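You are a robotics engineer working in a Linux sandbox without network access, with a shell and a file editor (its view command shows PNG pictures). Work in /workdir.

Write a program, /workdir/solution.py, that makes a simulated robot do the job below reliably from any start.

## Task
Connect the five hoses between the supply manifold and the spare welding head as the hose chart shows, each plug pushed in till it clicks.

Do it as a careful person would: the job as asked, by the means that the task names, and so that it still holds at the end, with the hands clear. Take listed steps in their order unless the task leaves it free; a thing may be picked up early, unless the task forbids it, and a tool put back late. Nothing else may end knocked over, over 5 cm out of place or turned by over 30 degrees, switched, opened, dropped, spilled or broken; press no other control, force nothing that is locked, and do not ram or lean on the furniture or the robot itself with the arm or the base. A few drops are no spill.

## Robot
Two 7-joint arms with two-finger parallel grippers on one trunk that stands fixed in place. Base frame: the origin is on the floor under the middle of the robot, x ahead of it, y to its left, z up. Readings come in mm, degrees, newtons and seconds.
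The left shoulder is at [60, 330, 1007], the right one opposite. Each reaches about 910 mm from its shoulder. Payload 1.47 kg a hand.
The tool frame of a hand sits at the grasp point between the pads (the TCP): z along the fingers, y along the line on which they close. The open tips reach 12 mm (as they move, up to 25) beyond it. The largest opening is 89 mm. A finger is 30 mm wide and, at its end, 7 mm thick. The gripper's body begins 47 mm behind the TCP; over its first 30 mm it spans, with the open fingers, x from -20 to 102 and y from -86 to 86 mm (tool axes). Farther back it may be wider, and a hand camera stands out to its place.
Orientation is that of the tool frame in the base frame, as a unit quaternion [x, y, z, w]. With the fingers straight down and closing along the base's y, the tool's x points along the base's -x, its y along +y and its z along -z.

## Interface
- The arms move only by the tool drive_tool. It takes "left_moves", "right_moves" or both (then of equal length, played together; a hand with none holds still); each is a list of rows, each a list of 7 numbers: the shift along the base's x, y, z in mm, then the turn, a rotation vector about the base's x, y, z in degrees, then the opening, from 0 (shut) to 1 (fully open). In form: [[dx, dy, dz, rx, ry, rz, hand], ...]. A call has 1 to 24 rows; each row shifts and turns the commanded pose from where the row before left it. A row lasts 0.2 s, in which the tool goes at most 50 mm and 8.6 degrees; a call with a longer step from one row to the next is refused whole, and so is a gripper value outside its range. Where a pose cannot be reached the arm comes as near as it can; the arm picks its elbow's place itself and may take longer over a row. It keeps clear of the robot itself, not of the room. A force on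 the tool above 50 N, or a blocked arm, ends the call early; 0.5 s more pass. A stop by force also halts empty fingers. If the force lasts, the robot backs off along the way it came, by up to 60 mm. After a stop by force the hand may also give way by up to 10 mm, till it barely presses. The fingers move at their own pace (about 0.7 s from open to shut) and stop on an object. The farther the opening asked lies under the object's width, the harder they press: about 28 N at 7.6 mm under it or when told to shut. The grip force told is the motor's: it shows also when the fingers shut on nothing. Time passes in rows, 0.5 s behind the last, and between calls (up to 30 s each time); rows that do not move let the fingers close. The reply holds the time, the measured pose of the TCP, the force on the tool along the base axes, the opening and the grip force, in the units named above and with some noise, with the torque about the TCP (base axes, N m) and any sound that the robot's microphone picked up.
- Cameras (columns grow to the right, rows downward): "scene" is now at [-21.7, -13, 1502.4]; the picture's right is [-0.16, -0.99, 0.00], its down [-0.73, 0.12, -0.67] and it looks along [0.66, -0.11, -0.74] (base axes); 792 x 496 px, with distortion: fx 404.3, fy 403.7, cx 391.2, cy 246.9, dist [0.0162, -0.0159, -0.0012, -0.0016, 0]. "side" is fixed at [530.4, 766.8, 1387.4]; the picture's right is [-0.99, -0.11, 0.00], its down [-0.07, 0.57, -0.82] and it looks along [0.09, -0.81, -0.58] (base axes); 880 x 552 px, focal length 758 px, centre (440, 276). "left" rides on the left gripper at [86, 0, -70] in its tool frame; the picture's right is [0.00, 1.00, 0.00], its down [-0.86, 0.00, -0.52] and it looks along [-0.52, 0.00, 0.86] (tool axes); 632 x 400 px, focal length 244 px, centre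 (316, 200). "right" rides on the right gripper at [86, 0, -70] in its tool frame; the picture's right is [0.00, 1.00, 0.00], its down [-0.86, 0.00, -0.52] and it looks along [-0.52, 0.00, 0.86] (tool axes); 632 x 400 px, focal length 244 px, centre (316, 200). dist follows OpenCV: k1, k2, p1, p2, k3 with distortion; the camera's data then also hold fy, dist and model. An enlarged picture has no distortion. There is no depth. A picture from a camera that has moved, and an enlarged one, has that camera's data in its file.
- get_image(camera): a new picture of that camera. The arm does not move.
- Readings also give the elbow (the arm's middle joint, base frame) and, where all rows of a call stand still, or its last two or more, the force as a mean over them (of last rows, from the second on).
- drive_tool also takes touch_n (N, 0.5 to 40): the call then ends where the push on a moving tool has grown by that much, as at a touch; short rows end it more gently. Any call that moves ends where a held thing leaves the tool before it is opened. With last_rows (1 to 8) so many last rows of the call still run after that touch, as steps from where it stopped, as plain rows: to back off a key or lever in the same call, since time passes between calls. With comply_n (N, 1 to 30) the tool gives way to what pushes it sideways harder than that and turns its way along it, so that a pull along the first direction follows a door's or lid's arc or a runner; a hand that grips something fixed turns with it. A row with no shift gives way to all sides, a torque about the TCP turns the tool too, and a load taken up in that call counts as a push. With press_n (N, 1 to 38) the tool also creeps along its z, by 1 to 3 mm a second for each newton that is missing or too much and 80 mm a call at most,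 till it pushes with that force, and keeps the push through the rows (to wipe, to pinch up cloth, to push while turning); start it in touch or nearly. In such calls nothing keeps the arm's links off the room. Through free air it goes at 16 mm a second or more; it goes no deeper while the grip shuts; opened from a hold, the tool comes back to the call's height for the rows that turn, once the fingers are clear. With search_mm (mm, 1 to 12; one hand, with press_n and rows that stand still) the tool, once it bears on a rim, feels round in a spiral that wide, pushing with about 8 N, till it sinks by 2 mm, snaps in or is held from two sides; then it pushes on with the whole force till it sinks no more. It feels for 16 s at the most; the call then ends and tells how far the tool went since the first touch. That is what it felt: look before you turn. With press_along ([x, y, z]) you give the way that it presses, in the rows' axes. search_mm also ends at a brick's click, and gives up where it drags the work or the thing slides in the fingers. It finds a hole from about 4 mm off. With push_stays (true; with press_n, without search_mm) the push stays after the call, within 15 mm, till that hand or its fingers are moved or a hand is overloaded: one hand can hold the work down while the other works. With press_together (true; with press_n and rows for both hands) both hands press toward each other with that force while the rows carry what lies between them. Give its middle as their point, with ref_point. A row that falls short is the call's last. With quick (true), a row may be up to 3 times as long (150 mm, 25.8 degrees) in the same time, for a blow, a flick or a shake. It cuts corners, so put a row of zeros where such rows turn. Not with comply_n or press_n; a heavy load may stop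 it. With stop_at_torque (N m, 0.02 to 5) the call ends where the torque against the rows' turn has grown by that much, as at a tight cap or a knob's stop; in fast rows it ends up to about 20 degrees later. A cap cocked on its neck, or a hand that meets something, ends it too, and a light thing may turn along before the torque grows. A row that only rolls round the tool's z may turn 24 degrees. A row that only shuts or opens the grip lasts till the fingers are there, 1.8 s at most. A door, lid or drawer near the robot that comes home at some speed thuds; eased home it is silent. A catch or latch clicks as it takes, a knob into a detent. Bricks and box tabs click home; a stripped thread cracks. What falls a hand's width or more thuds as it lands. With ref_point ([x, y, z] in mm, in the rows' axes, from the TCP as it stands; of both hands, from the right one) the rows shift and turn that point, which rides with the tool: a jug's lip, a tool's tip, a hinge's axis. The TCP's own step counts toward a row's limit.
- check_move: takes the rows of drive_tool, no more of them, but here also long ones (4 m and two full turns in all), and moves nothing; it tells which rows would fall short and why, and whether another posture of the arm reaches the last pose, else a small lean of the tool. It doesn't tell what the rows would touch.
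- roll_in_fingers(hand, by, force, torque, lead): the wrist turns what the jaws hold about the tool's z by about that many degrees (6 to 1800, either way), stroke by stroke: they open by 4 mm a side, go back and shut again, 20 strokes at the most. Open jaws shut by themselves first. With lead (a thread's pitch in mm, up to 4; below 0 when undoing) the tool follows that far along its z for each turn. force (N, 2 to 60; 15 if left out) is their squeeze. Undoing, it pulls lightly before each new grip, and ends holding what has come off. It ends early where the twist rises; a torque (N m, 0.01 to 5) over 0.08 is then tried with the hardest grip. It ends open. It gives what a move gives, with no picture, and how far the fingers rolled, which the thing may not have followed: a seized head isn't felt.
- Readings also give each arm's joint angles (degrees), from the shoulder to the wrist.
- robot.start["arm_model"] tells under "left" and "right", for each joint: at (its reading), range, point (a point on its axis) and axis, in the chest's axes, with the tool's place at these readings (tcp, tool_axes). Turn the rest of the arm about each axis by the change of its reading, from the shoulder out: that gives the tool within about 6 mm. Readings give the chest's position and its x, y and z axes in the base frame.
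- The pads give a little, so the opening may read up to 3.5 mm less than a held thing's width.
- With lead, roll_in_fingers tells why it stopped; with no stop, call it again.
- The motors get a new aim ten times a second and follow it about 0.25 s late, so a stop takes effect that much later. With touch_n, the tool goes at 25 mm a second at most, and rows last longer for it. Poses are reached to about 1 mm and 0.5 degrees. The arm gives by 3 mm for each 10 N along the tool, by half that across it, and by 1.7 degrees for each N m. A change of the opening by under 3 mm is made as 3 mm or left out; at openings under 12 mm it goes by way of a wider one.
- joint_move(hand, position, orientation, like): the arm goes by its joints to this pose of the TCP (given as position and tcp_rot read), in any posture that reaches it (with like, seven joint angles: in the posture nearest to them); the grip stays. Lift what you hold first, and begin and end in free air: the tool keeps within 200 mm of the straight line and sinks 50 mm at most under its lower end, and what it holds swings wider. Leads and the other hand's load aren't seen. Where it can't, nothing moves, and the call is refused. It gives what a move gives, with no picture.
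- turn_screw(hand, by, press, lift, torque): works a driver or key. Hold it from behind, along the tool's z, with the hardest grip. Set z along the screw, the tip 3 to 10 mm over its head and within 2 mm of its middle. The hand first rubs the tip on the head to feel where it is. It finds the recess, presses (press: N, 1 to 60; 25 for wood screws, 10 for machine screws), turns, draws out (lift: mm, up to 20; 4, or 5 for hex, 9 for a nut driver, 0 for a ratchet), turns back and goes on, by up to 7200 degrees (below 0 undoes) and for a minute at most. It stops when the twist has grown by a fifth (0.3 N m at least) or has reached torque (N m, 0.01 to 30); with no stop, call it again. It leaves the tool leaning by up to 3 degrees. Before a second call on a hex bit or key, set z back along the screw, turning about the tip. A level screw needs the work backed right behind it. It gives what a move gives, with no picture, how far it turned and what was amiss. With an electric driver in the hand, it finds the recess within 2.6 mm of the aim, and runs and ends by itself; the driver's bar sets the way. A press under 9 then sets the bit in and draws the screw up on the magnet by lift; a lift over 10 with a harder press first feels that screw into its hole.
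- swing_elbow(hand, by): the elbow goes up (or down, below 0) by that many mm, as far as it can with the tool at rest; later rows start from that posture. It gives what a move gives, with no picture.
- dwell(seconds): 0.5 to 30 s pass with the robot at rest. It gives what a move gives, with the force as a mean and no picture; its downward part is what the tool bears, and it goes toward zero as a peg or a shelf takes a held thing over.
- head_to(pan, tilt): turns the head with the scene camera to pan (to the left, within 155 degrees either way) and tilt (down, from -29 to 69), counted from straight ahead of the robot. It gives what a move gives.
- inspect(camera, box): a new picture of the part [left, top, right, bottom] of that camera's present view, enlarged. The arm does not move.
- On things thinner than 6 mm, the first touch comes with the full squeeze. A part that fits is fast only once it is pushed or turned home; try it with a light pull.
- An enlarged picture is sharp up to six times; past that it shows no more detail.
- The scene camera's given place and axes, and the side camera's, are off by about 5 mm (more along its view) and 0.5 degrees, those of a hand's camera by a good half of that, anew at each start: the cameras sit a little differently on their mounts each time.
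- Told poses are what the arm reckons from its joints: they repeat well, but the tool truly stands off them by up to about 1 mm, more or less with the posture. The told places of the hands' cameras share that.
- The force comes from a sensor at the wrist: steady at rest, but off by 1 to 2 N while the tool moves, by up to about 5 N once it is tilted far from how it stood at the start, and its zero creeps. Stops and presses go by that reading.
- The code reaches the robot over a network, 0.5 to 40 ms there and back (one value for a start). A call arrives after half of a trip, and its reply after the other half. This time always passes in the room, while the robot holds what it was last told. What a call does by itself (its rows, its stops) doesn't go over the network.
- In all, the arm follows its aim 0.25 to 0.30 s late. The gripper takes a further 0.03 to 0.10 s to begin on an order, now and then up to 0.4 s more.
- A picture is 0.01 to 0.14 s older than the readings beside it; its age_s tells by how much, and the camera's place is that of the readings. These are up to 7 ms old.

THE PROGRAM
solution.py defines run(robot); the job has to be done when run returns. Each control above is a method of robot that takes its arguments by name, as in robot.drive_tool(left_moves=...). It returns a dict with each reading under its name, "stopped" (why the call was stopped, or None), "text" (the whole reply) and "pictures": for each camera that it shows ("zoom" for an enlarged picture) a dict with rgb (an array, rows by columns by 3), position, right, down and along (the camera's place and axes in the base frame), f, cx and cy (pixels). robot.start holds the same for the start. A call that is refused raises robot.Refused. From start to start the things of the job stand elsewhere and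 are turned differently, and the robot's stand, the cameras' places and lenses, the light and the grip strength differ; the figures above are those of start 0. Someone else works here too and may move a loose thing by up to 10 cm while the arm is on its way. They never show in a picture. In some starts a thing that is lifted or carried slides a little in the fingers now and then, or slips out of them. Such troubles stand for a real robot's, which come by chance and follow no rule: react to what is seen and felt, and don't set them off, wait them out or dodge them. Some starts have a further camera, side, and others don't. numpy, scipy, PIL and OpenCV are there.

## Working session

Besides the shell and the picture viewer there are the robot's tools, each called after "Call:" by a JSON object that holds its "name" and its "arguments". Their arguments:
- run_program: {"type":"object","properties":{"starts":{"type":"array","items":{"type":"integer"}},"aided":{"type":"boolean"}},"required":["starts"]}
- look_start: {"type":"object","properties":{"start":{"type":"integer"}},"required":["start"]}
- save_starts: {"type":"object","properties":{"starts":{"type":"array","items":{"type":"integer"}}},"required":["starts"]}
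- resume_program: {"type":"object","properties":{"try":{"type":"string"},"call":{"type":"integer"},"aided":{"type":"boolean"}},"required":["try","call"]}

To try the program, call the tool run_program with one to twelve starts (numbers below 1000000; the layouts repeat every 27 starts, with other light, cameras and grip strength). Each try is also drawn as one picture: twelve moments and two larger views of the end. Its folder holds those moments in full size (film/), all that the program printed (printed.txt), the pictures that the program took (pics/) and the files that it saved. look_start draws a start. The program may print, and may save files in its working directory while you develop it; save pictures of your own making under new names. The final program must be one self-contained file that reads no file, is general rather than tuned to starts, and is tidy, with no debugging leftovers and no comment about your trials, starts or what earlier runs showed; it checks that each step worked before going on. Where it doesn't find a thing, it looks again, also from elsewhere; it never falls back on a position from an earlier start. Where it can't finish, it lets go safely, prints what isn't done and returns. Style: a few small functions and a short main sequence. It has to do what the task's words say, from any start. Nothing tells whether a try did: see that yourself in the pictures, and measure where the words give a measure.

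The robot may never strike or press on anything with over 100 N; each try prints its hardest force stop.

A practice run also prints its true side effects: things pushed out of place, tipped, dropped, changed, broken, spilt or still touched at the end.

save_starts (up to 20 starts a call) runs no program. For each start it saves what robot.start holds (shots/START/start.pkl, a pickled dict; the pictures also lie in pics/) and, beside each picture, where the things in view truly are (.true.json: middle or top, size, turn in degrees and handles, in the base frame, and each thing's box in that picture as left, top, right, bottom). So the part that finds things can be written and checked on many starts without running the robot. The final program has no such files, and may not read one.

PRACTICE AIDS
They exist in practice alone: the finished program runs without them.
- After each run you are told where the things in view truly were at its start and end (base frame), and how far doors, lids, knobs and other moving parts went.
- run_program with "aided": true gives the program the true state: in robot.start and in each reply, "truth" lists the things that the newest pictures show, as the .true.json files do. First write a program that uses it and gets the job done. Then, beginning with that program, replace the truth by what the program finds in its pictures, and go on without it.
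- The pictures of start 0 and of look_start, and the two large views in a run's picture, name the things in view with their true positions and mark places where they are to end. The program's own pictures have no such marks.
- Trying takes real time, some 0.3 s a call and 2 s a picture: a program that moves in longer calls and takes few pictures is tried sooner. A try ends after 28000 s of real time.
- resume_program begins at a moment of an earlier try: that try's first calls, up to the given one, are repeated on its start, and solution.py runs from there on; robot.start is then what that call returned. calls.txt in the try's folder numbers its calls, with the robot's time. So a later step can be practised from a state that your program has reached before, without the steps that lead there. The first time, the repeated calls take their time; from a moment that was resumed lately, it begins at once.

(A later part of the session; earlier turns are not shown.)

```bash
cd /workdir && ls && cat build.sh && wc -l parts/* && cat parts/10_base.py parts/20_ports.py
```

```text
__pycache__
build.sh
exp.py
explib.py
geo.py
old
parts
pics
runs
shots
solution.py
start0
tmp
tools_m.py
#!/bin/bash
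cd /workdir
if [ "$1" = final ]; then cat parts/[0-8]*.py > solution.py; else cat parts/[0-9]*.py > solution.py; fi
python3 -m py_compile solution.py && wc -l solution.py
  208 parts/10_base.py
   66 parts/20_ports.py
   73 parts/30_plugs.py
   84 parts/40_arm.py
  140 parts/50_cell.py
  251 parts/60_steps.py
   55 parts/90_dev.py
  877 total
"""Connect the five hoses between the welding head and the supply manifold.

For every hose end, one hand takes the plug off the table by its sleeve, feels it into its port and pushes till it
clicks. A plug that lies badly is first drawn into the open by its hose.
Lengths are in mm and angles in degrees, in the base frame unless said otherwise.
"""
from collections import namedtuple
from contextlib import suppress
from itertools import product

import cv2
import numpy as np
from scipy import ndimage
from scipy.optimize import least_squares
from scipy.spatial.transform import Rotation

# The left hand serves the welding head, the right hand the manifold. Ports are listed from left to right.
PORT_LABELS = {"left": ["NOZZLE", "COOL IN", "COOL OUT", "PURGE", "CROSS JET"],
               "right": ["WATER OUT", "WATER BACK", "ARGON", "JET AIR", "DRY AIR"]}
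CHART = {"blue": {"left": "COOL IN", "right": "WATER OUT"},
         "red": {"left": "COOL OUT", "right": "WATER BACK"},
         "green": {"left": "NOZZLE", "right": "ARGON"},
         "yellow": {"left": "CROSS JET", "right": "JET AIR"},
         "white": {"left": "PURGE", "right": "DRY AIR"}}
SIDE = {"left": 1, "right": -1}
SHOULDER = {"left": np.array([60, 330, 1007]), "right": np.array([60, -330, 1007])}

TABLE_Z = 740
TABLE_BROWN = np.array([95.0, 68.0, 54.0])
PORT_Z = TABLE_Z + 58
PORT_STEPS = 48 * np.arange(2, -3, -1)
HOSE_WIDTH, HOSE_LENGTH, SLEEVE_WIDTH, SLEEVE_LENGTH, TIP_LENGTH = 6, 550, 14, 28, 14
X, Y, Z = np.eye(3)

# Boxes round the solid parts of each block, from the mouth of its middle port: (inward, left, up).
SOLIDS = {"left": [((8, -131, -40), (82, 131, 42)), ((10, 131, -38), (80, 220, 38)), ((22, -186, -26), (68, -131, 24))],
          "right": [((8, -135, -40), (100, 135, 42))]}

# Grids of points on the fingers, the knuckles and the camera of a hand, from its fingertips, in the tool's axes.
HAND_OUTLINE = [([-16, 0, 16], range(-45, 46, 15), [-50]), ([-25, 0, 34], range(-63, 64, 21), [-65, -90]),
                ([55, 80, 108], [-20, 20], [-80])]

FULL_OPEN, GRIP_OPEN = 89, 25
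FINGER_WIDTH, FINGER_REACH = 30, 25  # the latter of the nearly shut fingertips beyond the TCP
WRIST_BEHIND, WRIST_ASIDE, ARM_LENGTH = 247, 76, 635  # the wrist from the TCP, and at most from the shoulder
CAMERA_MOUNT = np.array([86.0, 0.0, -70.0])
REST_POSTURE = [-20, -32, -6, 140, -3, 71, -25]
TILTS = (12, 0, 25)  # of the fingers on a level plug: the first is the best, the last reaches farthest

DRAG_COST, REDO_COST, LOOP_COST = 8, 12, 8
WAIT = {"blue": 0, "red": 0, "yellow": 0, "white": 10, "green": 0}  # hoses that span other ports go on later
MAX_TRIES = 22

Block = namedtuple("Block", "mouths axis")  # of the five ports, and the way into them
Plug = namedtuple("Plug", "centre axis score")  # middle of the sleeve, direction of the tip
Spot = namedtuple("Spot", "cost colour hand tips rotation plug port", defaults=[None, None])  # no port: a grip to drag


class Setback(Exception):
    """A step did not work; the hands let go and the job goes on from a new look."""


# ---------------------------------------------------------------- geometry

def unit(v):
    return v / np.linalg.norm(v, axis=-1, keepdims=True)


def dot(a, b):
    return (a * b).sum(-1, keepdims=True)


def turn(axis, degrees):
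    return Rotation.from_rotvec(axis * degrees, degrees=True)


def heading(degrees):
    a = np.radians(degrees)
    return np.stack([np.cos(a), np.sin(a), 0 * a], -1)


def bearing(v):
    return np.degrees(np.arctan2(v[..., 1], v[..., 0]))


def nearest_turn(degrees, to):
    return degrees + 360 * round((to - degrees) / 360)


def grid(*ranges):
    return np.stack(np.meshgrid(*ranges, indexing="ij"), -1).astype(float)


def level_patch(centre, half_x, half_y, step=2):
    return centre + grid(np.arange(-half_x, half_x + 1, step), np.arange(-half_y, half_y + 1, step), [0])[:, :, 0]


def around(centre, axis, offsets, normal=Z):
    """Points at (along, across) offsets from each centre, in the plane of its axis square to the normal."""
    across = unit(np.cross(normal, axis))
    offsets = np.reshape(offsets, (-1, 2))
    return centre[..., None, :] + axis[..., None, :] * offsets[:, :1] + across[..., None, :] * offsets[:, 1:]


def tool(azimuth=0, tilt=0, roll=0):
    """Fingers down with the hand camera towards the azimuth; tilt swings the fingertips that way too."""
    return turn(Z, azimuth) * turn(X, roll) * turn(Y, -tilt) * turn(X, 180)


def sleeve_grip(plug, tilt):
    """Place of the fingertips and turn of the tool on a lying plug; the front of the sleeve stays free."""
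    azimuth, half = bearing(plug.axis), FINGER_WIDTH / 2 * heading(tilt)
    return plug.centre + (11 - half[0]) * heading(azimuth) + (half[1] - SLEEVE_WIDTH / 2) * Z, tool(azimuth, tilt)


def tcp(tips, rotation):
    return tips - FINGER_REACH * rotation.apply(Z)


def reach_cost(hand, position, rotation):
    """Grows as the arm has to stretch for this pose of the TCP, without bound where it cannot."""
    fingers = rotation.apply(Z)
    wrist = position - WRIST_BEHIND * fingers - SHOULDER[hand]
    stretch = np.hypot(wrist @ fingers, np.linalg.norm(np.cross(wrist, fingers)) - WRIST_ASIDE)
    return max(0, 2 + (stretch - ARM_LENGTH) / 30) if stretch < ARM_LENGTH else np.inf


def wrist_azimuth(hand, position, rotation):
    """The azimuth of a pose as the wrist reaches it, and how far that is from the middle of the wrist's range."""
    middle = bearing(position - SHOULDER[hand]) - 22 * SIDE[hand]
    azimuth = nearest_turn(bearing(rotation.apply(X)), middle)
    return azimuth, abs(azimuth - middle)


def port_pose(hand, mouth, axis, held):
    """The pose that puts the tip of a held plug at a port's mouth; for a far port the hand rolls about the plug."""
    upright = tool(bearing(axis))
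    upright = Rotation.align_vectors([axis], [upright.apply(held.axis)])[0] * upright
    for roll in (0, 10, 20, 30):
        rotation = turn(axis, -SIDE[hand] * roll) * upright
        position = mouth - (SLEEVE_LENGTH / 2 + TIP_LENGTH) * axis - rotation.apply(held.centre)
        if reach_cost(hand, position, rotation) < 0.5:
            break
    return position, rotation


def to_tool(plug, position, rotation):
    return plug._replace(centre=rotation.inv().apply(plug.centre - position), axis=rotation.inv().apply(plug.axis))


def to_base(plug, position, rotation):
    return plug._replace(centre=position + rotation.apply(plug.centre), axis=rotation.apply(plug.axis))


# ---------------------------------------------------------------- pictures

def ramp(value, low, high):
    return np.clip((value - low) / (high - low), 0, 1)


def colour_layers(rgb, glare, spread):
    """How much each pixel of a balanced picture looks like each hose, any hose, bare metal and the table.

    Yellow fades where it is overexposed, so it spreads by some pixels into yellowish glare.
    """
    r, g, b = np.moveaxis(rgb, -1, 0)
    low, high = rgb.min(-1), rgb.max(-1)
    grey = ramp(b / (r + 10), 0.64, 0.78) * ramp(low / (high + 10), 0.55, 0.7)
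    layers = {"blue": ramp((b - np.maximum(r, g)) / (b + 25), 0.1, 0.28),
              "green": ramp((g - np.maximum(r, b)) / (g + 25), 0.0, 0.18),
              "red": ramp((r - g - 1.5 * abs(g - b)) / (r + 25), 0.15, 0.36),
              "yellow": ramp((g - b - 1.5 * abs(r - g)) / (r + 25), 0.06, 0.24)}
    layers["yellow"] = np.maximum(layers["yellow"], glare * ndimage.maximum_filter(layers["yellow"], spread))
    layers["white"] = grey * ramp(low, 65, 100) * (1 - layers["yellow"])
    hose = np.maximum.reduce(list(layers.values()))
    return {**layers, "hose": hose, "metal": grey * ramp(low, 35, 60),
            "table": ramp((r - b) / (r + 25), 0.12, 0.22) * (1 - hose)}


class Picture:
    """A picture whose layers are read at points in space."""

    def __init__(self, data, shift=0):
        self.origin = np.array(data["position"]) + shift
        self.axes = np.array([data["right"], data["down"], data["along"]])
        self.f, self.middle = data["f"], np.array([data["cx"], data["cy"]]) - 0.5
        rgb = cv2.GaussianBlur(np.asarray(data["rgb"], np.float32), (0, 0), 0.7)
        self.layers = dict(zip("rgb", np.moveaxis(rgb, -1, 0)))
        glare = ramp(rgb[..., 1], 235, 248) * ramp(rgb[..., 1] - rgb[..., 2], 4, 14)
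        table = grid(np.arange(480, 760, 5), np.arange(-520, 520, 5), [TABLE_Z])
        seen = np.stack([self.read(channel, table) for channel in "rgb"], -1).reshape(-1, 3)
        brown = seen[(seen[:, 0] > 1.25 * seen[:, 2] + 8) & (seen[:, 1] < 1.8 * seen[:, 2])]
        if len(brown) > 20:
            rgb *= TABLE_BROWN / np.median(brown, 0)
        self.layers.update(colour_layers(rgb, glare, int(12 * self.f / (self.origin[2] - TABLE_Z))))

    def pixel(self, points):
        local = (points - self.origin) @ self.axes.T
        return self.middle + self.f * local[..., :2] / np.maximum(local[..., 2:], 1e-3)

    def box(self, points):
        """The part of the picture that holds these points."""
        pixels = np.clip(self.pixel(points).reshape(-1, 2), 0, self.layers["r"].shape[::-1])
        return [int(value) for value in (*pixels.min(0), *pixels.max(0))]

    def read(self, layer, points):
        columns, rows = np.moveaxis(self.pixel(points), -1, 0)
        return ndimage.map_coordinates(self.layers[layer], [rows, columns], order=1)


def camera_error(picture, position, rotation, gap):
    """How far the hand camera sits from its told place (tool axes), from the outline of the open fingers."""
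    inner, outer = gap / 2, gap / 2 + 7.5
    edges = [((15, y, 12), X) for y in np.linspace(inner + 2.5, outer - 1.5, 8)]
    edges += [((x, inner, 10.5), -Y) for x in np.linspace(-12, 12, 8)]
    edges += [((15, outer, z), Y) for z in np.linspace(-6, 9, 8)]
    points, outward = (np.concatenate([part, np.multiply(part, [1, -1, 1])]) for part in zip(*edges))
    best = np.zeros(3)
    for step in (1.0, 0.25):
        errors = best + grid(*[np.arange(-9, 10) * step] * 3).reshape(-1, 3)
        inside, outside = (position + rotation.apply(points + side * outward) - rotation.apply(errors)[:, None]
                           for side in (-0.7 * step, 0.7 * step))
        contrast = np.log((picture.read("r", outside) + 10) / (picture.read("r", inside) + 10))
        best = errors[np.argmax(np.tanh(2 * contrast).sum(1))]
    return best


def find_row(pictures, side):
    """The rough middle of a row of five blue collars on one side of the table, or None."""
    points = grid(np.arange(600, 880, 1.5), side * np.arange(-130, 480, 1.5), [PORT_Z])[:, :, 0]
    blue, table = (np.max([picture.read(layer, points) for picture in pictures], 0) for layer in ("blue", "table"))
    spots = np.minimum(ndimage.gaussian_filter(blue, 2.5), 0.6) - ndimage.uniform_filter(blue, (5, 31))
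    spots = ndimage.maximum_filter(spots - ndimage.uniform_filter(table, (9, 31)), 3)
    rows = sum(np.roll(spots, round(step / 1.5), 1) for step in PORT_STEPS) * (side * points[..., 1] > 0)
    return points.reshape(-1, 3)[rows.argmax()] if rows.max() > 0.7 else None


def bore_likeness(picture, places):
    """How much each place looks like a port's mouth: a dark bore in a bright rim in a blue collar."""
    circle = heading(np.arange(0, 360, 20.0))[:, [2, 0, 1]]
    places = places[..., None, :]
    rim, bore, core = (picture.read("b", places + radius * circle) for radius in (5.0, 3.5, 1.5))
    contrast = np.tanh(np.log((rim + 20) / ((bore + core) / 2 + 20))).mean(-1)
    return contrast * ramp(picture.read("blue", places + 7 * circle).mean(-1), 0.1, 0.5)


def find_bores(picture, rough):
    """Lines of sight (port index, origin, direction) to the bores of the row near a rough middle."""
    rows = level_patch(rough, 36, 20, 1).reshape(-1, 1, 3) + PORT_STEPS[:, None] * Y
    row = rows[np.clip(bore_likeness(picture, rows), 0, 1).sum(1).argmax()]
    for index, place in enumerate(row):
        for step in (0.5, 0.08):
            places = place + grid([0], *[np.arange(-10, 11) * step] * 2).reshape(-1, 3)
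            likeness = bore_likeness(picture, places)
            place = places[likeness.argmax()]
        if likeness.max() > 0.3:
            yield index, picture.origin, unit(place - picture.origin)


def fit_ports(pictures, rough):
    """The block whose row of ports lies near a rough place, or None if too few bores are clear."""
    sights = [sight for picture in pictures for sight in find_bores(picture, rough)]
    if len({k for k, _, _ in sights}) < 3:
        return None
    index, origins, rays = (np.array(column) for column in zip(*sights))

    def mouths(row):
        return row[:3] + PORT_STEPS[:, None] * heading(row[3] + 90)

    def misses(row):
        return np.cross(mouths(row)[index] - origins, rays).ravel()

    fit = least_squares(misses, [*rough, 0], loss="cauchy", f_scale=0.4)
    return Block(mouths(fit.x), heading(fit.x[3]))
```

```bash
cd /workdir && cat parts/30_plugs.py parts/40_arm.py
```

```text
def find_plugs(pictures, colour, points, axes):
    """Plugs of a colour on a grid of points (2 mm apart in each level) and along any of the axes, best first."""
    blob = np.min([ndimage.gaussian_filter(picture.read(colour, points), 2.2, axes=(0, 1)) for picture in pictures], 0)
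    peaks = points[(blob > 0.7) & (blob > ndimage.maximum_filter(blob, 5) - 0.03)
                   & (ndimage.uniform_filter(blob, 25, axes=(0, 1)) < 0.55)]
    peaks = peaks[::len(peaks) * len(axes) // 100000 + 1]
    centres, axes = np.broadcast_arrays(peaks[:, None], axes)
    parts = [(colour, [-11, -6, 0, 6, 11], [-5.5, -5, 0, 5, 5.5], 0.6), (colour, [-8, 0, 8], [-10.5, 10.5], -0.35),
             ("metal", [19, 22, 25], [0], 0.15), ("metal", [-18], [0], 0.1), (colour, [-20, 20], [-7.5, 7.5], -0.25),
             (colour, [-27, -32, -37], [-1.5, 1.5], 0.2), (colour, [33, 38], [-1.5, 1.5], -0.2)]
    scores = np.mean([sum(weight * picture.read(layer, around(centres, axes, grid(along, across), picture.origin - centres)).mean(-1)
                          for layer, along, across, weight in parts) for picture in pictures], 0)
    plugs = []
    while scores.size and scores.max() > 0.72:
        i, j = np.unravel_index(scores.argmax(), scores.shape)
        plugs.append(Plug(centres[i, j], axes[i, j], scores[i, j]))
        scores[np.linalg.norm(peaks - peaks[i], axis=1) < 12] = 0
    return plugs


def fit_sleeve(pictures, colour, plug, gripped=False):
    """The plug moved till its sleeve fits the outline in the pictures; the score is the share of edges that agree.

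    Fingers leave only the sleeve's front and its two rims in sight, so a gripped plug is shifted but not turned.
    """
    sides = [(along, 7.03 * side, 0, 0, side) for along in np.linspace(10 if gripped else -11, 12.5, 7) for side in (1, -1)]
    rims = [(13.85 * end, across * side, np.sqrt(6.4 ** 2 - across ** 2), end, 0)
            for end, across in ((1, 5), (1, 5.5), (-1, 5.3), (-1, 2), (-1, 0.7)) for side in (1, -1)]
    along, aside, height, end, side = np.array(sides + rims).T[..., None]
    origins = np.array([picture.origin for picture in pictures])[:, None]
    centre, axis = plug.centre, plug.axis
    for reach, layers in ((6, [colour]), (3, [colour]), (1.2, "rgb"), (0.6, "rgb"), (0.6, "rgb")):
        across = unit(np.cross(origins - centre, axis))
        points, outward = centre + along * axis + aside * across, end * axis + side * across
        points = points + height * np.sign(dot(points - origins, outward)) * np.cross(axis, across)
        steps = np.arange(-reach, reach, 0.02)
        lines = points[:, :, None] + steps[:, None] * outward[:, :, None]
        profiles = [[picture.read(layer, line) for picture, line in zip(pictures, lines)] for layer in layers]
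        slopes = ndimage.gaussian_filter1d(profiles, 8 * reach, order=1, mode="nearest")
        shifts = steps[(np.linalg.norm(slopes, axis=0) if layers == "rgb" else -slopes[0]).argmax(-1), None]
        rays = unit(points - origins)
        normals = outward - dot(outward, rays) * rays
        effect = np.concatenate([normals, along / 14 * normals * (not gripped)], -1).reshape(-1, 6)
        wanted = (shifts * dot(outward, normals)).ravel()
        change = np.zeros(6)
        for strictness in range(8):
            weighted = effect.T / (1 + ((effect @ change - wanted) / reach * strictness) ** 2)
            change = np.linalg.solve(weighted @ effect + 0.01 * reach ** 2 * np.eye(6), weighted @ wanted)
        centre, axis = centre + change[:3], unit(axis + change[3:] / 14)
    return Plug(centre, axis, np.mean(abs(effect @ change - wanted) < 0.3))


def seat_gap(picture, colour, mouth, axis):
    """How far the plug in a port stands out from its seat, seen from above; None if the port is empty."""
    view = picture.origin - mouth
    backs = around(mouth - SLEEVE_LENGTH * axis, axis, grid(np.arange(-13, 3, 0.2), np.arange(-3, 3.1, 0.5)), view)
    body, inside, outside = (picture.read(colour, around(backs, axis, grid(along, [-5.7, 5.7]), view)).mean(-1)
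                             for along in ([6, 11, 16, 21], [0.3, 0.7, 1.5, 3], [-0.3, -0.7, -1.5, -3]))
    scores = body * (inside - outside)
    return (mouth - backs[scores.argmax()]) @ axis - SLEEVE_LENGTH if scores.max() > 0.3 else None


def find_hose(picture, colour, points):
    """Places on a grid of points (2 mm apart) where the hose lies free, each with its direction."""
    ridge = ndimage.gaussian_filter(picture.read(colour, points), 1.5)
    crest = (ridge == ndimage.maximum_filter(ridge, (1, 5))) | (ridge == ndimage.maximum_filter(ridge, (5, 1)))
    centres, ways = np.broadcast_arrays(points[crest & (ridge > 0.45) & (ridge < 0.95), None], heading(np.arange(0, 180, 7.5)))
    scores = (picture.read(colour, around(centres, ways, grid(np.arange(-12, 13, 4), [-2, 2]))).mean(-1)
              * picture.read("table", around(centres, ways, grid([-10, 0, 10], [-11, 11]))).mean(-1))
    pieces = np.flatnonzero(scores.max(1, initial=0) > 0.6)
    return [(centres[i, 0], ways[i, scores[i].argmax()]) for i in pieces[::len(pieces) // 60 + 1]]


# ---------------------------------------------------------------- one arm

class Arm:
    """Moves, grip and camera of one hand. Its azimuth counts on through whole turns of the wrist."""

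    def __init__(self, robot, name):
        self.robot, self.name, self.side = robot, name, SIDE[name]
        self.opening, self.camera_error = FULL_OPEN, np.zeros(3)
        self.taken_at = None  # the pose in which the fingers last closed on the table
        self.azimuth = self.side * robot.start[name + "_joint angles"][6]
        self.note(robot.start)
        self.first_view = Picture(robot.start["pictures"][name]), self.position, self.rotation

    def note(self, reply):
        self.position = np.array(reply[self.name + "_position"])
        self.rotation = Rotation.from_quat(reply[self.name + "_tcp_rot"])
        self.gap = reply[self.name + "_finger_gap"]
        self.joints = np.array(reply[self.name + "_joint angles"])
        self.azimuth = nearest_turn(bearing(self.rotation.apply(X)), self.azimuth)

    def drive(self, shifts, turns=None, **options):
        """Play rows of shifts and turns; returns the last reply, which tells of any stop."""
        turns = np.zeros_like(shifts) if turns is None else turns
        rows = np.c_[shifts, turns, np.full(len(shifts), self.opening / FULL_OPEN)].tolist()
        for first in range(0, len(rows), 24):
            reply = self.robot.drive_tool(**{self.name + "_moves": rows[first:first + 24]}, **options)
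            self.note(reply)
            if reply["stopped"]:
                break
        return reply

    def move(self, position, rotation=None, step=40, slack=6, **options):
        """Go straight to a pose, the wrist turning the way that its range allows; a stop or a miss is a setback."""
        if rotation is None:
            rotation, azimuth = self.rotation, self.azimuth
        else:
            azimuth = wrist_azimuth(self.name, position, rotation)[0]
        lean = turn(Z, -self.azimuth) * self.rotation
        swing = (turn(Z, -azimuth) * rotation * lean.inv()).as_rotvec(degrees=True)
        spin, shift = azimuth - self.azimuth, position - self.position
        count = int(max(np.linalg.norm(shift) / step, (abs(spin) + np.linalg.norm(swing)) / min(7, step / 2))) + 1
        parts = np.linspace(0, 1, count + 1)[:, None]
        poses = turn(Z, self.azimuth + parts * spin) * turn(swing, parts) * lean
        turns = (poses[1:] * poses[:-1].inv()).as_rotvec(degrees=True)
        reply = self.drive(np.tile(shift / count, (count, 1)), turns, **options)
        if reply["stopped"] or np.linalg.norm(position - self.position) > slack:
            raise Setback(f"the {self.name} hand did not arrive ({reply['stopped'] or 'out of reach'})")

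    def carry(self, position, rotation=None, slack=6):
        """Move with a hose or a plug in the fingers, stopping where it catches."""
        self.move(position, rotation, step=10, slack=slack, touch_n=7)
        if self.gap < 3:
            raise Setback(f"the hose slipped from the {self.name} hand")

    def grip(self, opening):
        self.opening = opening
        self.drive(np.zeros((1, 3)))

    def release(self):
        self.grip(GRIP_OPEN)
        self.move(self.position - 80 * self.rotation.apply(Z), step=10, slack=np.inf)

    def park(self):
        """Rise clear of the work and go where the head camera sees the whole table."""
        if self.position[2] < 890:
            self.move(np.r_[self.position[:2], 900], step=25, slack=np.inf)
        self.move(np.array([340, 480 * self.side, 1000]), tool(), slack=np.inf)
        if abs(self.joints - REST_POSTURE).max() > 45:
            with suppress(self.robot.Refused):
                self.note(self.robot.joint_move(hand=self.name, position=self.position.tolist(),
                                                orientation=tool().as_quat().tolist(), like=REST_POSTURE))
                self.azimuth = 0

    def look(self, points=None):
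        """A picture from the hand camera, enlarged round the points if there are any."""
        if points is None:
            data = self.robot.get_image(camera=self.name)["pictures"][self.name]
        else:
            picture, position, rotation = self.first_view
            box = picture.box(position + (rotation * self.rotation.inv()).apply(points.reshape(-1, 3) - self.position))
            data = self.robot.inspect(camera=self.name, box=box)["pictures"]["zoom"]
        return Picture(data, self.rotation.apply(self.camera_error))
```

```bash
cd /workdir && cat parts/50_cell.py
```

```text
# ---------------------------------------------------------------- the table and where to grip

def mate_cost(plug, mate, side):
    """What speaks against starting a hose with this plug and this block.

    The hose keeps its bend, so it loops if the plugs swap sides, and it may draw the other plug over the table's edge.
    """
    swapped = SIDE[side] * np.cross(plug.axis, mate.centre - plug.centre)[2] > 0
    return LOOP_COST * swapped + np.clip(plug.centre[0] - mate.centre[0], 0, 45) / 45 * max(0, 610 - mate.centre[0]) / 12


class Bench:
    """The two blocks, which ports are filled, and the search for places to grip."""

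    def __init__(self, blocks):
        self.blocks = blocks
        self.outline = np.concatenate([grid(*part).reshape(-1, 3) for part in HAND_OUTLINE])
        self.filled = set()  # (colour, block) of the ports that have their plug in them
        self.tried = []  # spots that have not led to a connection

    def port(self, colour, side):
        block = self.blocks[side]
        return block.mouths[PORT_LABELS[side].index(CHART[colour][side])], block.axis

    def open_sides(self, colour):
        return [side for side in SIDE if (colour, side) not in self.filled]

    def solid(self, points, margin):
        """Whether any of the points lies in a block or in a connected plug."""
        boxes = [(block.mouths[2], block.axis, box) for side, block in self.blocks.items() for box in SOLIDS[side]]
        boxes += [(*self.port(*end), ((-40, -7, -7), (8, 7, 7))) for end in self.filled]
        for origin, axis, (low, high) in boxes:
            local = (points - origin) @ np.array([axis, [-axis[1], axis[0], 0], Z]).T
            if ((local > np.subtract(low, margin)) & (local < np.add(high, margin))).all(-1).any():
                return True
        return False

    def hidden(self, picture, point):
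        return self.solid(point + np.arange(0, 200, 3)[:, None] * unit(picture.origin - point), 2)

    def pose_cost(self, hand, tips, rotation):
        """What it costs the arm and the wrist to put the fingertips there; infinite if the hand has no room."""
        position = tcp(tips, rotation)
        if self.solid(tips + rotation.apply(self.outline), 5):
            return np.inf
        return reach_cost(hand, position, rotation) + max(0, wrist_azimuth(hand, position, rotation)[1] - 140) / 20

    def port_cost(self, colour, side, hand, tilt):
        tips, rotation = sleeve_grip(Plug(0 * X, X, 1), tilt)
        held = to_tool(Plug(0 * X, X, 1), tcp(tips, rotation), rotation)
        return reach_cost(hand, *port_pose(hand, *self.port(colour, side), held)) + (side != hand)

    def hands(self, colour):
        """The hands that reach all open ports of a hose."""
        return [hand for hand in SIDE
                if all(self.port_cost(colour, side, hand, TILTS[-1]) < np.inf for side in self.open_sides(colour))]

    def rate(self, picture, colour, hand, tips, rotation, width):
        """The spot for gripping something of that width, dearer where other things lie under the fingers."""
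        across = np.outer([1, -1], np.linspace(width / 2 + 6, GRIP_OPEN / 2 + 9, 4)).ravel()
        pads = around(np.r_[tips[:2], TABLE_Z + 3], unit(rotation.apply(X) * [1, 1, 0]), grid(np.arange(-18, 19, 3), across))
        clutter = np.maximum(picture.read("hose", pads), picture.read("metal", pads)).mean()
        repeats = sum(3 if np.linalg.norm(spot.tips - tips) < 30 else 0.7 for spot in self.tried if spot.colour == colour)
        cost = 30 * clutter + 8 * (1 - picture.read("table", pads).mean()) + repeats + self.pose_cost(hand, tips, rotation)
        return Spot(cost, colour, hand, tips, rotation)

    def sleeve_spots(self, picture, colour, plugs, seen):
        """Grips on loose plugs, each with the port to take it to."""
        for plug, hand, tilt in product(plugs, SIDE, TILTS):
            spot = self.rate(picture, colour, hand, *sleeve_grip(plug, tilt), SLEEVE_WIDTH)
            mates = sorted((mate for mate in seen if np.linalg.norm(mate.centre - plug.centre) > 13),
                           key=lambda mate: np.linalg.norm(mate.centre - plug.centre))
            for side in self.open_sides(colour):
                cost = spot.cost + self.port_cost(colour, side, hand, tilt) + abs(tilt - TILTS[0]) / 10 + 10 * max(0, 1 - plug.score)
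                if len(self.open_sides(colour)) == 2:
                    cost += mate_cost(plug, mates[0], side) if mates else 2
                yield spot._replace(cost=cost, plug=plug, port=side)

    def seated_spot(self, colour, side):
        """The grip on a connected plug."""
        mouth, axis = self.port(colour, side)
        plug = Plug(mouth - SLEEVE_LENGTH / 2 * axis, axis, 1)
        cost = REDO_COST + 3 * sum(spot.colour == colour and spot.port == side for spot in self.tried)
        return Spot(cost, colour, side, *sleeve_grip(plug, TILTS[0]), plug, side)

    def drag_spots(self, picture, colour, plugs, pieces):
        """Grips on the hose, best a little behind a plug; near a block the hand leans back."""
        fixed = [self.port(*end)[0] for end in self.filled if end[0] == colour]
        drags = sum(spot.colour == colour and spot.port is None for spot in self.tried)
        for point, way in pieces:
            misses = [np.linalg.norm(plug.centre - 70 * plug.axis - point) for plug in plugs]
            plug = plugs[np.argmin(misses)] if min(misses, default=np.inf) < 35 else None
            extra = DRAG_COST + 2 * drags + min([200, *misses]) / 50 \
                + sum(max(0, 200 - np.linalg.norm(point - mouth)) / 15 for mouth in fixed)
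            for hand, azimuth in product(SIDE, bearing(way) + np.array([0, 180])):
                for lean in (0, 8, 15):
                    rotation = turn(Y, -lean) * tool(azimuth)
                    tips = np.r_[point[:2], TABLE_Z + abs(rotation.as_matrix()[2, :2]) @ [FINGER_WIDTH / 2, GRIP_OPEN / 2 + 7]]
                    if self.pose_cost(hand, tips, rotation) < np.inf:
                        spot = self.rate(picture, colour, hand, tips, rotation, HOSE_WIDTH)
                        yield spot._replace(cost=spot.cost + extra + (lean / 10) ** 2, plug=plug)
                        break

    def spots(self, pictures, colour, area):
        plugs = [[plug for plug in find_plugs([picture], colour, area + 7 * Z, heading(np.arange(0, 360, 7.5)))
                  if not self.hidden(picture, plug.centre)] for picture in pictures]
        found = [spot for picture, own in zip(pictures, plugs) for spot in self.sleeve_spots(picture, colour, own, own if len(own) > 1 else sum(plugs, []))]
        if min([spot.cost for spot in found], default=np.inf) > DRAG_COST:
            for picture in pictures:
                pieces = [piece for piece in find_hose(picture, colour, area + 3 * Z) if not self.hidden(picture, piece[0])]
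                found += self.drag_spots(picture, colour, sum(plugs, []), pieces)
        return [spot for spot in found if spot.cost < np.inf]

    def best_spot(self, pictures):
        """The cheapest spot on the hoses still to do, a hose that is half done first; None if there is none."""
        area = level_patch(np.array([660, 0, TABLE_Z]), 220, 560)
        spots = [spot for colour in CHART if self.open_sides(colour) for spot in self.spots(pictures, colour, area)]
        spots += [self.seated_spot(colour, side) for colour, side in self.filled if self.open_sides(colour)]
        front = {spot.colour: spot.tips[0] for spot in sorted(spots, key=lambda spot: -spot.tips[0]) if spot.port}
        return min(spots, default=None, key=lambda spot: spot.cost + WAIT[spot.colour] + 12 * len(self.open_sides(spot.colour))
                   + min(front.get(spot.colour, 700), 620) / 15)

    def open_place(self, pictures, spot):
        """Where to put the fingertips and how to turn them so that the dragged plug lies free and within reach."""
        plug = spot.plug or Plug(np.r_[spot.tips[:2], TABLE_Z + 7], X, 0)
        hands, azimuth = self.hands(spot.colour), bearing(spot.rotation.apply(X))
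        choices = []
        for place in grid(np.arange(570, 651, 20), np.arange(-440, 441, 20), [TABLE_Z + 7]).reshape(-1, 3):
            distance = np.linalg.norm(place - plug.centre)
            free = np.max([picture.read("table", level_patch(place, 36, 36, 4)) for picture in pictures], 0).mean()
            for spin in (0, -45, 45, -90, 90) if spot.plug else (0,):
                tips, rotation = place + turn(Z, spin).apply(spot.tips - plug.centre), tool(azimuth + spin)
                grip = sleeve_grip(Plug(place, turn(Z, spin).apply(plug.axis), 0), TILTS[-1])
                cost = distance / 60 + 4 * (distance < 60) + 20 * (1 - free) + abs(spin) / 45 + max(0, 540 - tips[0]) / 8 \
                    + min(self.pose_cost(spot.hand, tips, rotation), 20) \
                    + min([20] + [self.pose_cost(hand, *grip) for hand in hands]) * bool(spot.plug)
                choices.append((cost, tips, rotation))
        return min(choices, key=lambda choice: choice[0])[1:]
```

```bash
cd /workdir && cat parts/60_steps.py parts/90_dev.py
```

```text
# ---------------------------------------------------------------- steps

def scene_pictures(robot, boxes, shifts):
    return [Picture(robot.inspect(camera="scene", box=box)["pictures"]["zoom"], shift) for box, shift in zip(boxes, shifts)]


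def look_down(arm, camera, points=None):
    """Put the hand camera at a place, looking straight down past the open fingers, and take a picture."""
    rotation, arm.opening = tool(0, 30), FULL_OPEN
    arm.move(camera - rotation.apply(CAMERA_MOUNT), rotation, slack=np.inf)
    return arm.look(points)


def measure_block(arm, scene):
    """Calibrate the hand camera on the fingers and find the ports on this hand's side; None if they are not seen."""
    rough = find_row(scene, arm.side)
    for x, y in ((600, 200), (640, 280), (560, 120)):
        picture = look_down(arm, np.array([x, y * arm.side, PORT_Z + 230]))
        arm.camera_error = camera_error(picture, arm.position, arm.rotation, arm.gap)
        rough = find_row([picture], arm.side) if rough is None else rough
        if rough is None:
            continue
        pictures = [look_down(arm, rough + [-105, aside, 175], level_patch(rough, 40, 125, 5)) for aside in (-50, 50)]
        block, rough = fit_ports(pictures, rough), None
        if block is not None:
            return block
    return None


def confirm_spot(bench, arm, spot):
    """Look at a spot from straight above; returns the best grip that this hand has near it."""
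    centre = np.r_[spot.tips[:2], TABLE_Z]
    picture = look_down(arm, np.array([max(centre[0], 560), centre[1], TABLE_Z + 250]))
    near = [seen for seen in bench.spots([picture], spot.colour, level_patch(centre, 150, 200))
            if seen.hand == spot.hand and seen.cost < spot.cost + 6]
    if not near:
        raise Setback(f"no place to grip the {spot.colour} hose where it was seen")
    return min(near, key=lambda seen: seen.cost + np.linalg.norm(seen.tips - spot.tips) / 50)


def measure_plug(arm, spot):
    """Find a loose plug in space from two places above it, with the hand turned as it will grip."""
    rough = spot.plug
    across = np.cross(Z, rough.axis)
    across *= np.sign(across @ (SHOULDER[arm.name] - rough.centre))
    arm.opening, pictures = FULL_OPEN, []
    for aside in (100, 0):
        arm.move(tcp(spot.tips, spot.rotation) + 115 * Z - 30 * rough.axis + aside * across, spot.rotation, slack=np.inf)
        pictures.append(arm.look(level_patch(rough.centre, 50, 50, 10) + [[[[0, 0, 0]]], [[[0, 0, 30]]]]))
    space = rough.centre + grid(np.arange(-30, 31, 2), np.arange(-30, 31, 2), np.arange(-3, 46, 3))
    angles = grid(np.arange(-15, 46, 15), bearing(rough.axis) + np.arange(-15, 16, 7.5)).reshape(-1, 2)
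    plugs = find_plugs(pictures, spot.colour, space, Rotation.from_euler("yz", angles, degrees=True).apply(X))
    plug = fit_sleeve(pictures, spot.colour, min(plugs, key=lambda plug: np.linalg.norm(plug.centre - rough.centre), default=rough))
    if plug.score < 0.5 or plug.axis @ rough.axis < 0.8:
        raise Setback(f"the {spot.colour} plug is not where it was seen")
    return plug


def lower_fingers(arm, tips, rotation):
    """Bring the half open fingers down to a place, or onto the table if they meet it there."""
    position = tcp(tips, rotation)
    arm.opening = GRIP_OPEN
    arm.move(np.r_[position[:2], TABLE_Z + 130], rotation)
    arm.move(position + 45 * Z, rotation, step=20, touch_n=7)
    way = position + 4 * Z - arm.position
    arm.drive(np.r_[np.tile(way / 12, (12, 1)), np.tile(-0.7 * Z, (12, 1))], touch_n=4)
    arm.taken_at = arm.position, rotation
    if arm.position[2] > position[2] + 4.5:
        raise Setback(f"something lies under the {arm.name} hand")


def take_plug(arm, spot):
    """Grip a loose plug by its sleeve; returns the plug in the tool's axes."""
    plug = measure_plug(arm, spot)
    lying = plug._replace(centre=np.r_[plug.centre[:2], max(plug.centre[2] - 3, TABLE_Z + SLEEVE_WIDTH / 2)])
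    lower_fingers(arm, *sleeve_grip(lying, np.degrees(np.arcsin(spot.rotation.apply(X)[2]))))
    arm.grip(0)
    if not 13.2 < arm.gap < 15.5:
        raise Setback(f"the fingers closed to {arm.gap} mm instead of on the {spot.colour} plug")
    held = to_tool(plug, arm.position, arm.rotation)
    return Plug(held.centre * [1, 0, 1], unit(held.axis * [1, 0, 1]), held.score)


def grip_at_port(arm, tips, rotation):
    """Close the fingers on a plug that sticks in its port."""
    arm.opening = GRIP_OPEN
    arm.move(tcp(tips, rotation) + 70 * Z, rotation, step=25)
    arm.move(tcp(tips, rotation), step=8, touch_n=7)
    arm.grip(0)


def hoist_hose(arm, spot):
    """Draw a connected plug out again and lift it till the other end hangs free over the table."""
    grip_at_port(arm, spot.tips, spot.rotation)
    held = to_tool(spot.plug, arm.position, arm.rotation)
    arm.taken_at = np.array([620, arm.position[1], TABLE_Z + FINGER_REACH]), tool(-60 * arm.side, TILTS[0])
    arm.move(arm.position - 35 * spot.plug.axis, step=3)
    arm.carry(np.r_[640, arm.position[1], 1000], slack=np.inf)
    arm.carry(np.array([610, -100 * arm.side, 1380]), tool(-45 * arm.side, 80), slack=np.inf)
    return held


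def drag_hose(arm, spot, tips, rotation):
    """Grip the hose at a spot and lay it down with the fingertips at another place."""
    lower_fingers(arm, spot.tips, spot.rotation)
    arm.move(arm.position - 9 * abs(spot.rotation.apply(Y)[2]) * Z)  # the lower finger of a leaning hand rises as it shuts
    arm.grip(0)
    if not 3.5 < arm.gap < 13:
        raise Setback(f"the fingers closed to {arm.gap} mm instead of on the {spot.colour} hose")
    position = np.r_[tips[:2], TABLE_Z + FINGER_REACH]
    arm.carry(arm.position + 25 * Z)
    arm.carry(position + 25 * Z, rotation)
    arm.carry(position + 10 * Z)


def recheck_plug(arm, colour, held):
    """Where the plug sits in the fingers now, in the tool's axes."""
    was = to_base(held, arm.position, arm.rotation)
    seen = fit_sleeve([arm.look(level_patch(was.centre, 26, 26))], colour, was, gripped=True)
    if seen.score < 0.5 or arm.gap < 11:
        raise Setback(f"the {colour} plug is not seen in the fingers")
    return to_tool(seen, arm.position, arm.rotation)


def enter_port(arm, colour, held, mouth, axis, rise):
    """Carry the plug over the other hoses to its port and feel its tip in."""
    position, rotation = port_pose(arm.name, mouth, axis, held)
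    if arm.position[2] < PORT_Z:
        arm.carry(np.r_[min(arm.position[0], position[0] - 20), arm.position[1], arm.position[2] + 25])
        arm.carry(np.r_[min(arm.position[0], 610), arm.position[1], position[2] + 160], slack=np.inf)
    arm.carry(position - 70 * axis + rise * Z, rotation, slack=np.inf)
    arm.carry(position - 25 * axis + 40 * Z, rotation)
    arm.carry(position - 20 * axis, rotation)
    for _ in range(3):
        held = recheck_plug(arm, colour, held)
        position = mouth - (SLEEVE_LENGTH / 2 + TIP_LENGTH) * axis - rotation.apply(held.centre)
        arm.move(position - 6 * axis, rotation, step=5)
        arm.move(position - 2 * axis, rotation, step=2)
        arm.drive(np.tile(axis, (14, 1)), touch_n=9)
        if (arm.position - position) @ axis < 3.5:
            arm.drive(np.zeros((2, 3)), press_n=12, search_mm=5, press_along=axis.tolist())
        offset = arm.position - position
        if offset @ axis > 3.5 and np.linalg.norm(np.cross(offset, axis)) < 7:
            return
        arm.move(arm.position - 20 * axis, step=5)
    raise Setback(f"the {colour} plug does not find its port")


def push_home(arm, axis):
    """Push the plug on and tell whether it clicked. The push leans upwards since the wrist bends down under it."""
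    replies = [arm.drive(np.zeros((rows, 3)), press_n=force, press_along=unit(axis + 0.3 * Z).tolist())
               for rows, force in ((10, 30), (5, 1))]
    return "snap" in replies[0]["text"]


def seat_plugs(bench, arm, colours):
    """Look at these ports from above, note which are filled, and push in the plugs that stand out."""
    block = bench.blocks[arm.name]
    for last_look in (False, False, True):
        picture = look_down(arm, block.mouths[2] - 30 * block.axis + 200 * Z, level_patch(block.mouths[2] - 20 * X, 35, 115, 5))
        gaps = {colour: seat_gap(picture, colour, *bench.port(colour, arm.name)) for colour in colours}
        bench.filled -= {(colour, arm.name) for colour in colours}
        bench.filled |= {(colour, arm.name) for colour in colours if gaps[colour] is not None}
        loose = [colour for colour in colours if (gaps[colour] or 0) > (2.7 if last_look else 1.5)]
        if last_look or not loose:
            arm.park()
            return loose
        for colour in loose:
            mouth, axis = bench.port(colour, arm.name)
            grip_at_port(arm, mouth - (gaps[colour] + SLEEVE_LENGTH + 17) * axis - 9 * Z, tool(bearing(axis), TILTS[0]))
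            if arm.gap > 7:
                push_home(arm, axis)
            arm.release()


def let_go(arm):
    """Lay down what the hand holds, clear of the blocks, and park it."""
    if arm.opening == 0 and arm.gap > 3 and arm.position[2] > TABLE_Z + 45:
        (x, y, _), rotation = arm.taken_at
        with suppress(Setback):
            arm.carry(np.r_[min(arm.position[0], 640), arm.position[1:]])
            arm.carry(np.array([np.clip(x, 590, 650), y, PORT_Z + 60]), rotation, slack=np.inf)
            arm.carry(np.r_[arm.position[:2], TABLE_Z + 38])
    with suppress(Setback):
        if arm.opening == 0:
            arm.release()
        arm.park()


def work_on(bench, arms, spot, scene):
    """Connect the plug at a spot, or drag its hose to a better place."""
    arm, colour = arms[spot.hand], spot.colour
    bench.tried.append(spot)
    if (colour, spot.port) in bench.filled:
        bench.filled.remove((colour, spot.port))
        held = hoist_hose(arm, spot)
    else:
        spot = bench.tried[-1] = confirm_spot(bench, arm, spot)
        if spot.port is None:
            drag_hose(arm, spot, *bench.open_place(scene, spot))
            let_go(arm)
            return
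        held = take_plug(arm, spot)
    mouth, axis = bench.port(colour, spot.port)
    span = max([0] + [np.linalg.norm(bench.port(*end)[0] - mouth) for end in bench.filled if end[0] == colour])
    enter_port(arm, colour, held, mouth, axis, min(170, HOSE_LENGTH - 20 - span))
    clicked = push_home(arm, axis)
    bench.filled.add((colour, spot.port))
    bench.tried = [earlier for earlier in bench.tried if earlier.colour != colour]
    arm.release()
    arm.park()
    if not clicked:
        seat_plugs(bench, arms[spot.port], [colour])


def run(robot):
    arms = {hand: Arm(robot, hand) for hand in SIDE}
    for arm in arms.values():
        arm.park()
    robot.head_to(pan=0, tilt=50)
    view = Picture(robot.get_image(camera="scene")["pictures"]["scene"])
    boxes = [view.box(level_patch(np.array([660, 260 * side, TABLE_Z]), 220, 320, 20)) for side in SIDE.values()]
    scene = scene_pictures(robot, boxes, [0, 0])
    blocks, shifts = {}, []
    for hand, arm in arms.items():
        blocks[hand] = measure_block(arm, scene)
        arm.park()
        if blocks[hand] is None:
            print(f"not done: no hose is connected, since the ports on the {hand} are not seen")
            return
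        seen = fit_ports(scene, blocks[hand].mouths[2])
        shifts.append(0 if seen is None else blocks[hand].mouths[2] - seen.mouths[2])
    bench = Bench(blocks)
    for _ in range(MAX_TRIES):
        try:
            scene = scene_pictures(robot, boxes, shifts)
            spot = bench.best_spot(scene)
            if spot is not None:
                work_on(bench, arms, spot, scene)
            elif not any([seat_plugs(bench, arm, CHART) for arm in arms.values()]) and len(bench.filled) == 2 * len(CHART):
                print("all five hoses are connected")
                return
        except (Setback, robot.Refused) as setback:
            print("setback:", setback)
            for arm in arms.values():
                let_go(arm)
    for colour in CHART:
        for side in bench.open_sides(colour):
            print(f"not done: {colour} hose to {CHART[colour][side]}")


# ======== dev logging ========
import time as _time, builtins as _b
np.set_printoptions(precision=2, suppress=True, linewidth=200)
_T0 = _time.time(); _N = [0]; _CLK = [0]; _P = [0]; _F = open('log.txt', 'w'); _TR = [[]]
def print(*a):
    _b.print(*a, file=_F, flush=True)
    if str(a[0]).startswith(('END', 'all five')): _b.print(*a)
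def _fmt(v):
    if isinstance(v, Plug): return 'Plug(%s yaw%.1f pitch%.1f %.2f)' % (v.centre.round(1), bearing(v.axis), np.degrees(np.arcsin(v.axis[2])), v.score)
    if isinstance(v, Spot): return 'Spot(%.1f %s %s->%s %s az%.0f tilt%.0f %s)' % (v.cost, v.colour, v.hand, v.port or 'DRAG', v.tips[:2].round(), bearing(v.rotation.apply(X)), np.degrees(np.arccos(min(1, -v.rotation.apply(Z)[2]))), _fmt(v.plug))
    if isinstance(v, Block): return 'Block(%s yaw %.2f)' % (v.mouths[2], bearing(v.axis))
    if isinstance(v, Rotation): return 'az%.0f' % bearing(v.apply(X))
    if isinstance(v, (list, tuple)): return '[' + ', '.join(map(_fmt, v)) + ']'
    return str(v)
def _log(*a): print('  #%d t%.0f' % (_N[0], _CLK[0]), *a)
def _wrap(owner, name):
    f = getattr(owner, name) if owner else globals()[name]
    def g(*a, **k):
        r = f(*a, **k); extra = ''
        if name == 'fit_sleeve' and _TR[0]:
            t = min(_TR[0], key=lambda t: np.linalg.norm(np.array(t['centre']) - r.centre))
            extra = 'ERR %s tilt %s' % ((r.centre + 6 * r.axis - t['centre']).round(1), t.get('tilt'))
        _log(name, '->', _fmt(r), extra); return r
    setattr(owner, name, g) if owner else globals().__setitem__(name, g)
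for _n in 'camera_error fit_ports confirm_spot fit_sleeve take_plug recheck_plug push_home seat_gap'.split(): _wrap(None, _n)
_wrap(Bench, 'best_spot'); _wrap(Bench, 'open_place')
class _Robot:
    def __init__(s, r): s.r = r; s.start = r.start
    def __getattr__(s, n):
        if n == 'Refused': return s.r.Refused
        def f(**k):
            try: r = getattr(s.r, n)(**k)
            except s.r.Refused as e:
                _log('REFUSED', n, e); raise
            _N[0] += 1; _CLK[0] = r.get('clock', _CLK[0])
            extra = [l[:110].replace('the force on the tool changed by as much as was asked','TOUCH') for l in r['text'].split('\n') if l and not l.startswith(('left_', 'right_', 'chest', 'head pan', 'clock', 'left joints', 'right joints'))]
            if any('heard' in e and 'snap' not in e for e in extra): _log('SOUND', extra)
            if n == 'drive_tool':
                h = 'left' if 'left_moves' in k else 'right'; rows = np.array(k[h + '_moves'])
                print('      .%d t%.0f %s n%d d%s %s-> %s F%s gap%.1f q%s %s' % (_N[0], _CLK[0], h[0], len(rows), rows[:, :3].sum(0).round(1), 'T%s ' % k['touch_n'] if 'touch_n' in k else 'P%s ' % k['press_n'] if 'press_n' in k else '',
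                      r[h + '_position'], r[h + '_contact_force'], r[h + '_finger_gap'], np.round(r[h + '_joint angles']).astype(int).tolist(), extra or ''))
            elif n == 'joint_move':
                print('      .%d t%.0f joint_move %s q%s %s' % (_N[0], _CLK[0], k['hand'], np.round(r[k['hand'] + '_joint angles']).astype(int).tolist(), extra or ''))
            else:
                _TR[0] = [t for t in r.get('truth', []) if t['name'].endswith('plug')]
                T = [(t['name'][0], t['centre'], t.get('tilt')) for t in _TR[0] if abs(t['centre'][2] - 747) > 3 and not (t['centre'][0] == 718 and t['centre'][2] == 798)]
                print('      .%d %s %s' % (_N[0], n, k.get('camera')), 'p%d' % _P[0] if n in ('inspect', 'get_image') else '', T or '')
                _P[0] += n in ('inspect', 'get_image')
            return r
        return f
_run = run
def run(robot):
    _run(_Robot(robot)); print('END calls', _N[0], 'clock', _CLK[0], 'real', round(_time.time() - _T0))
```

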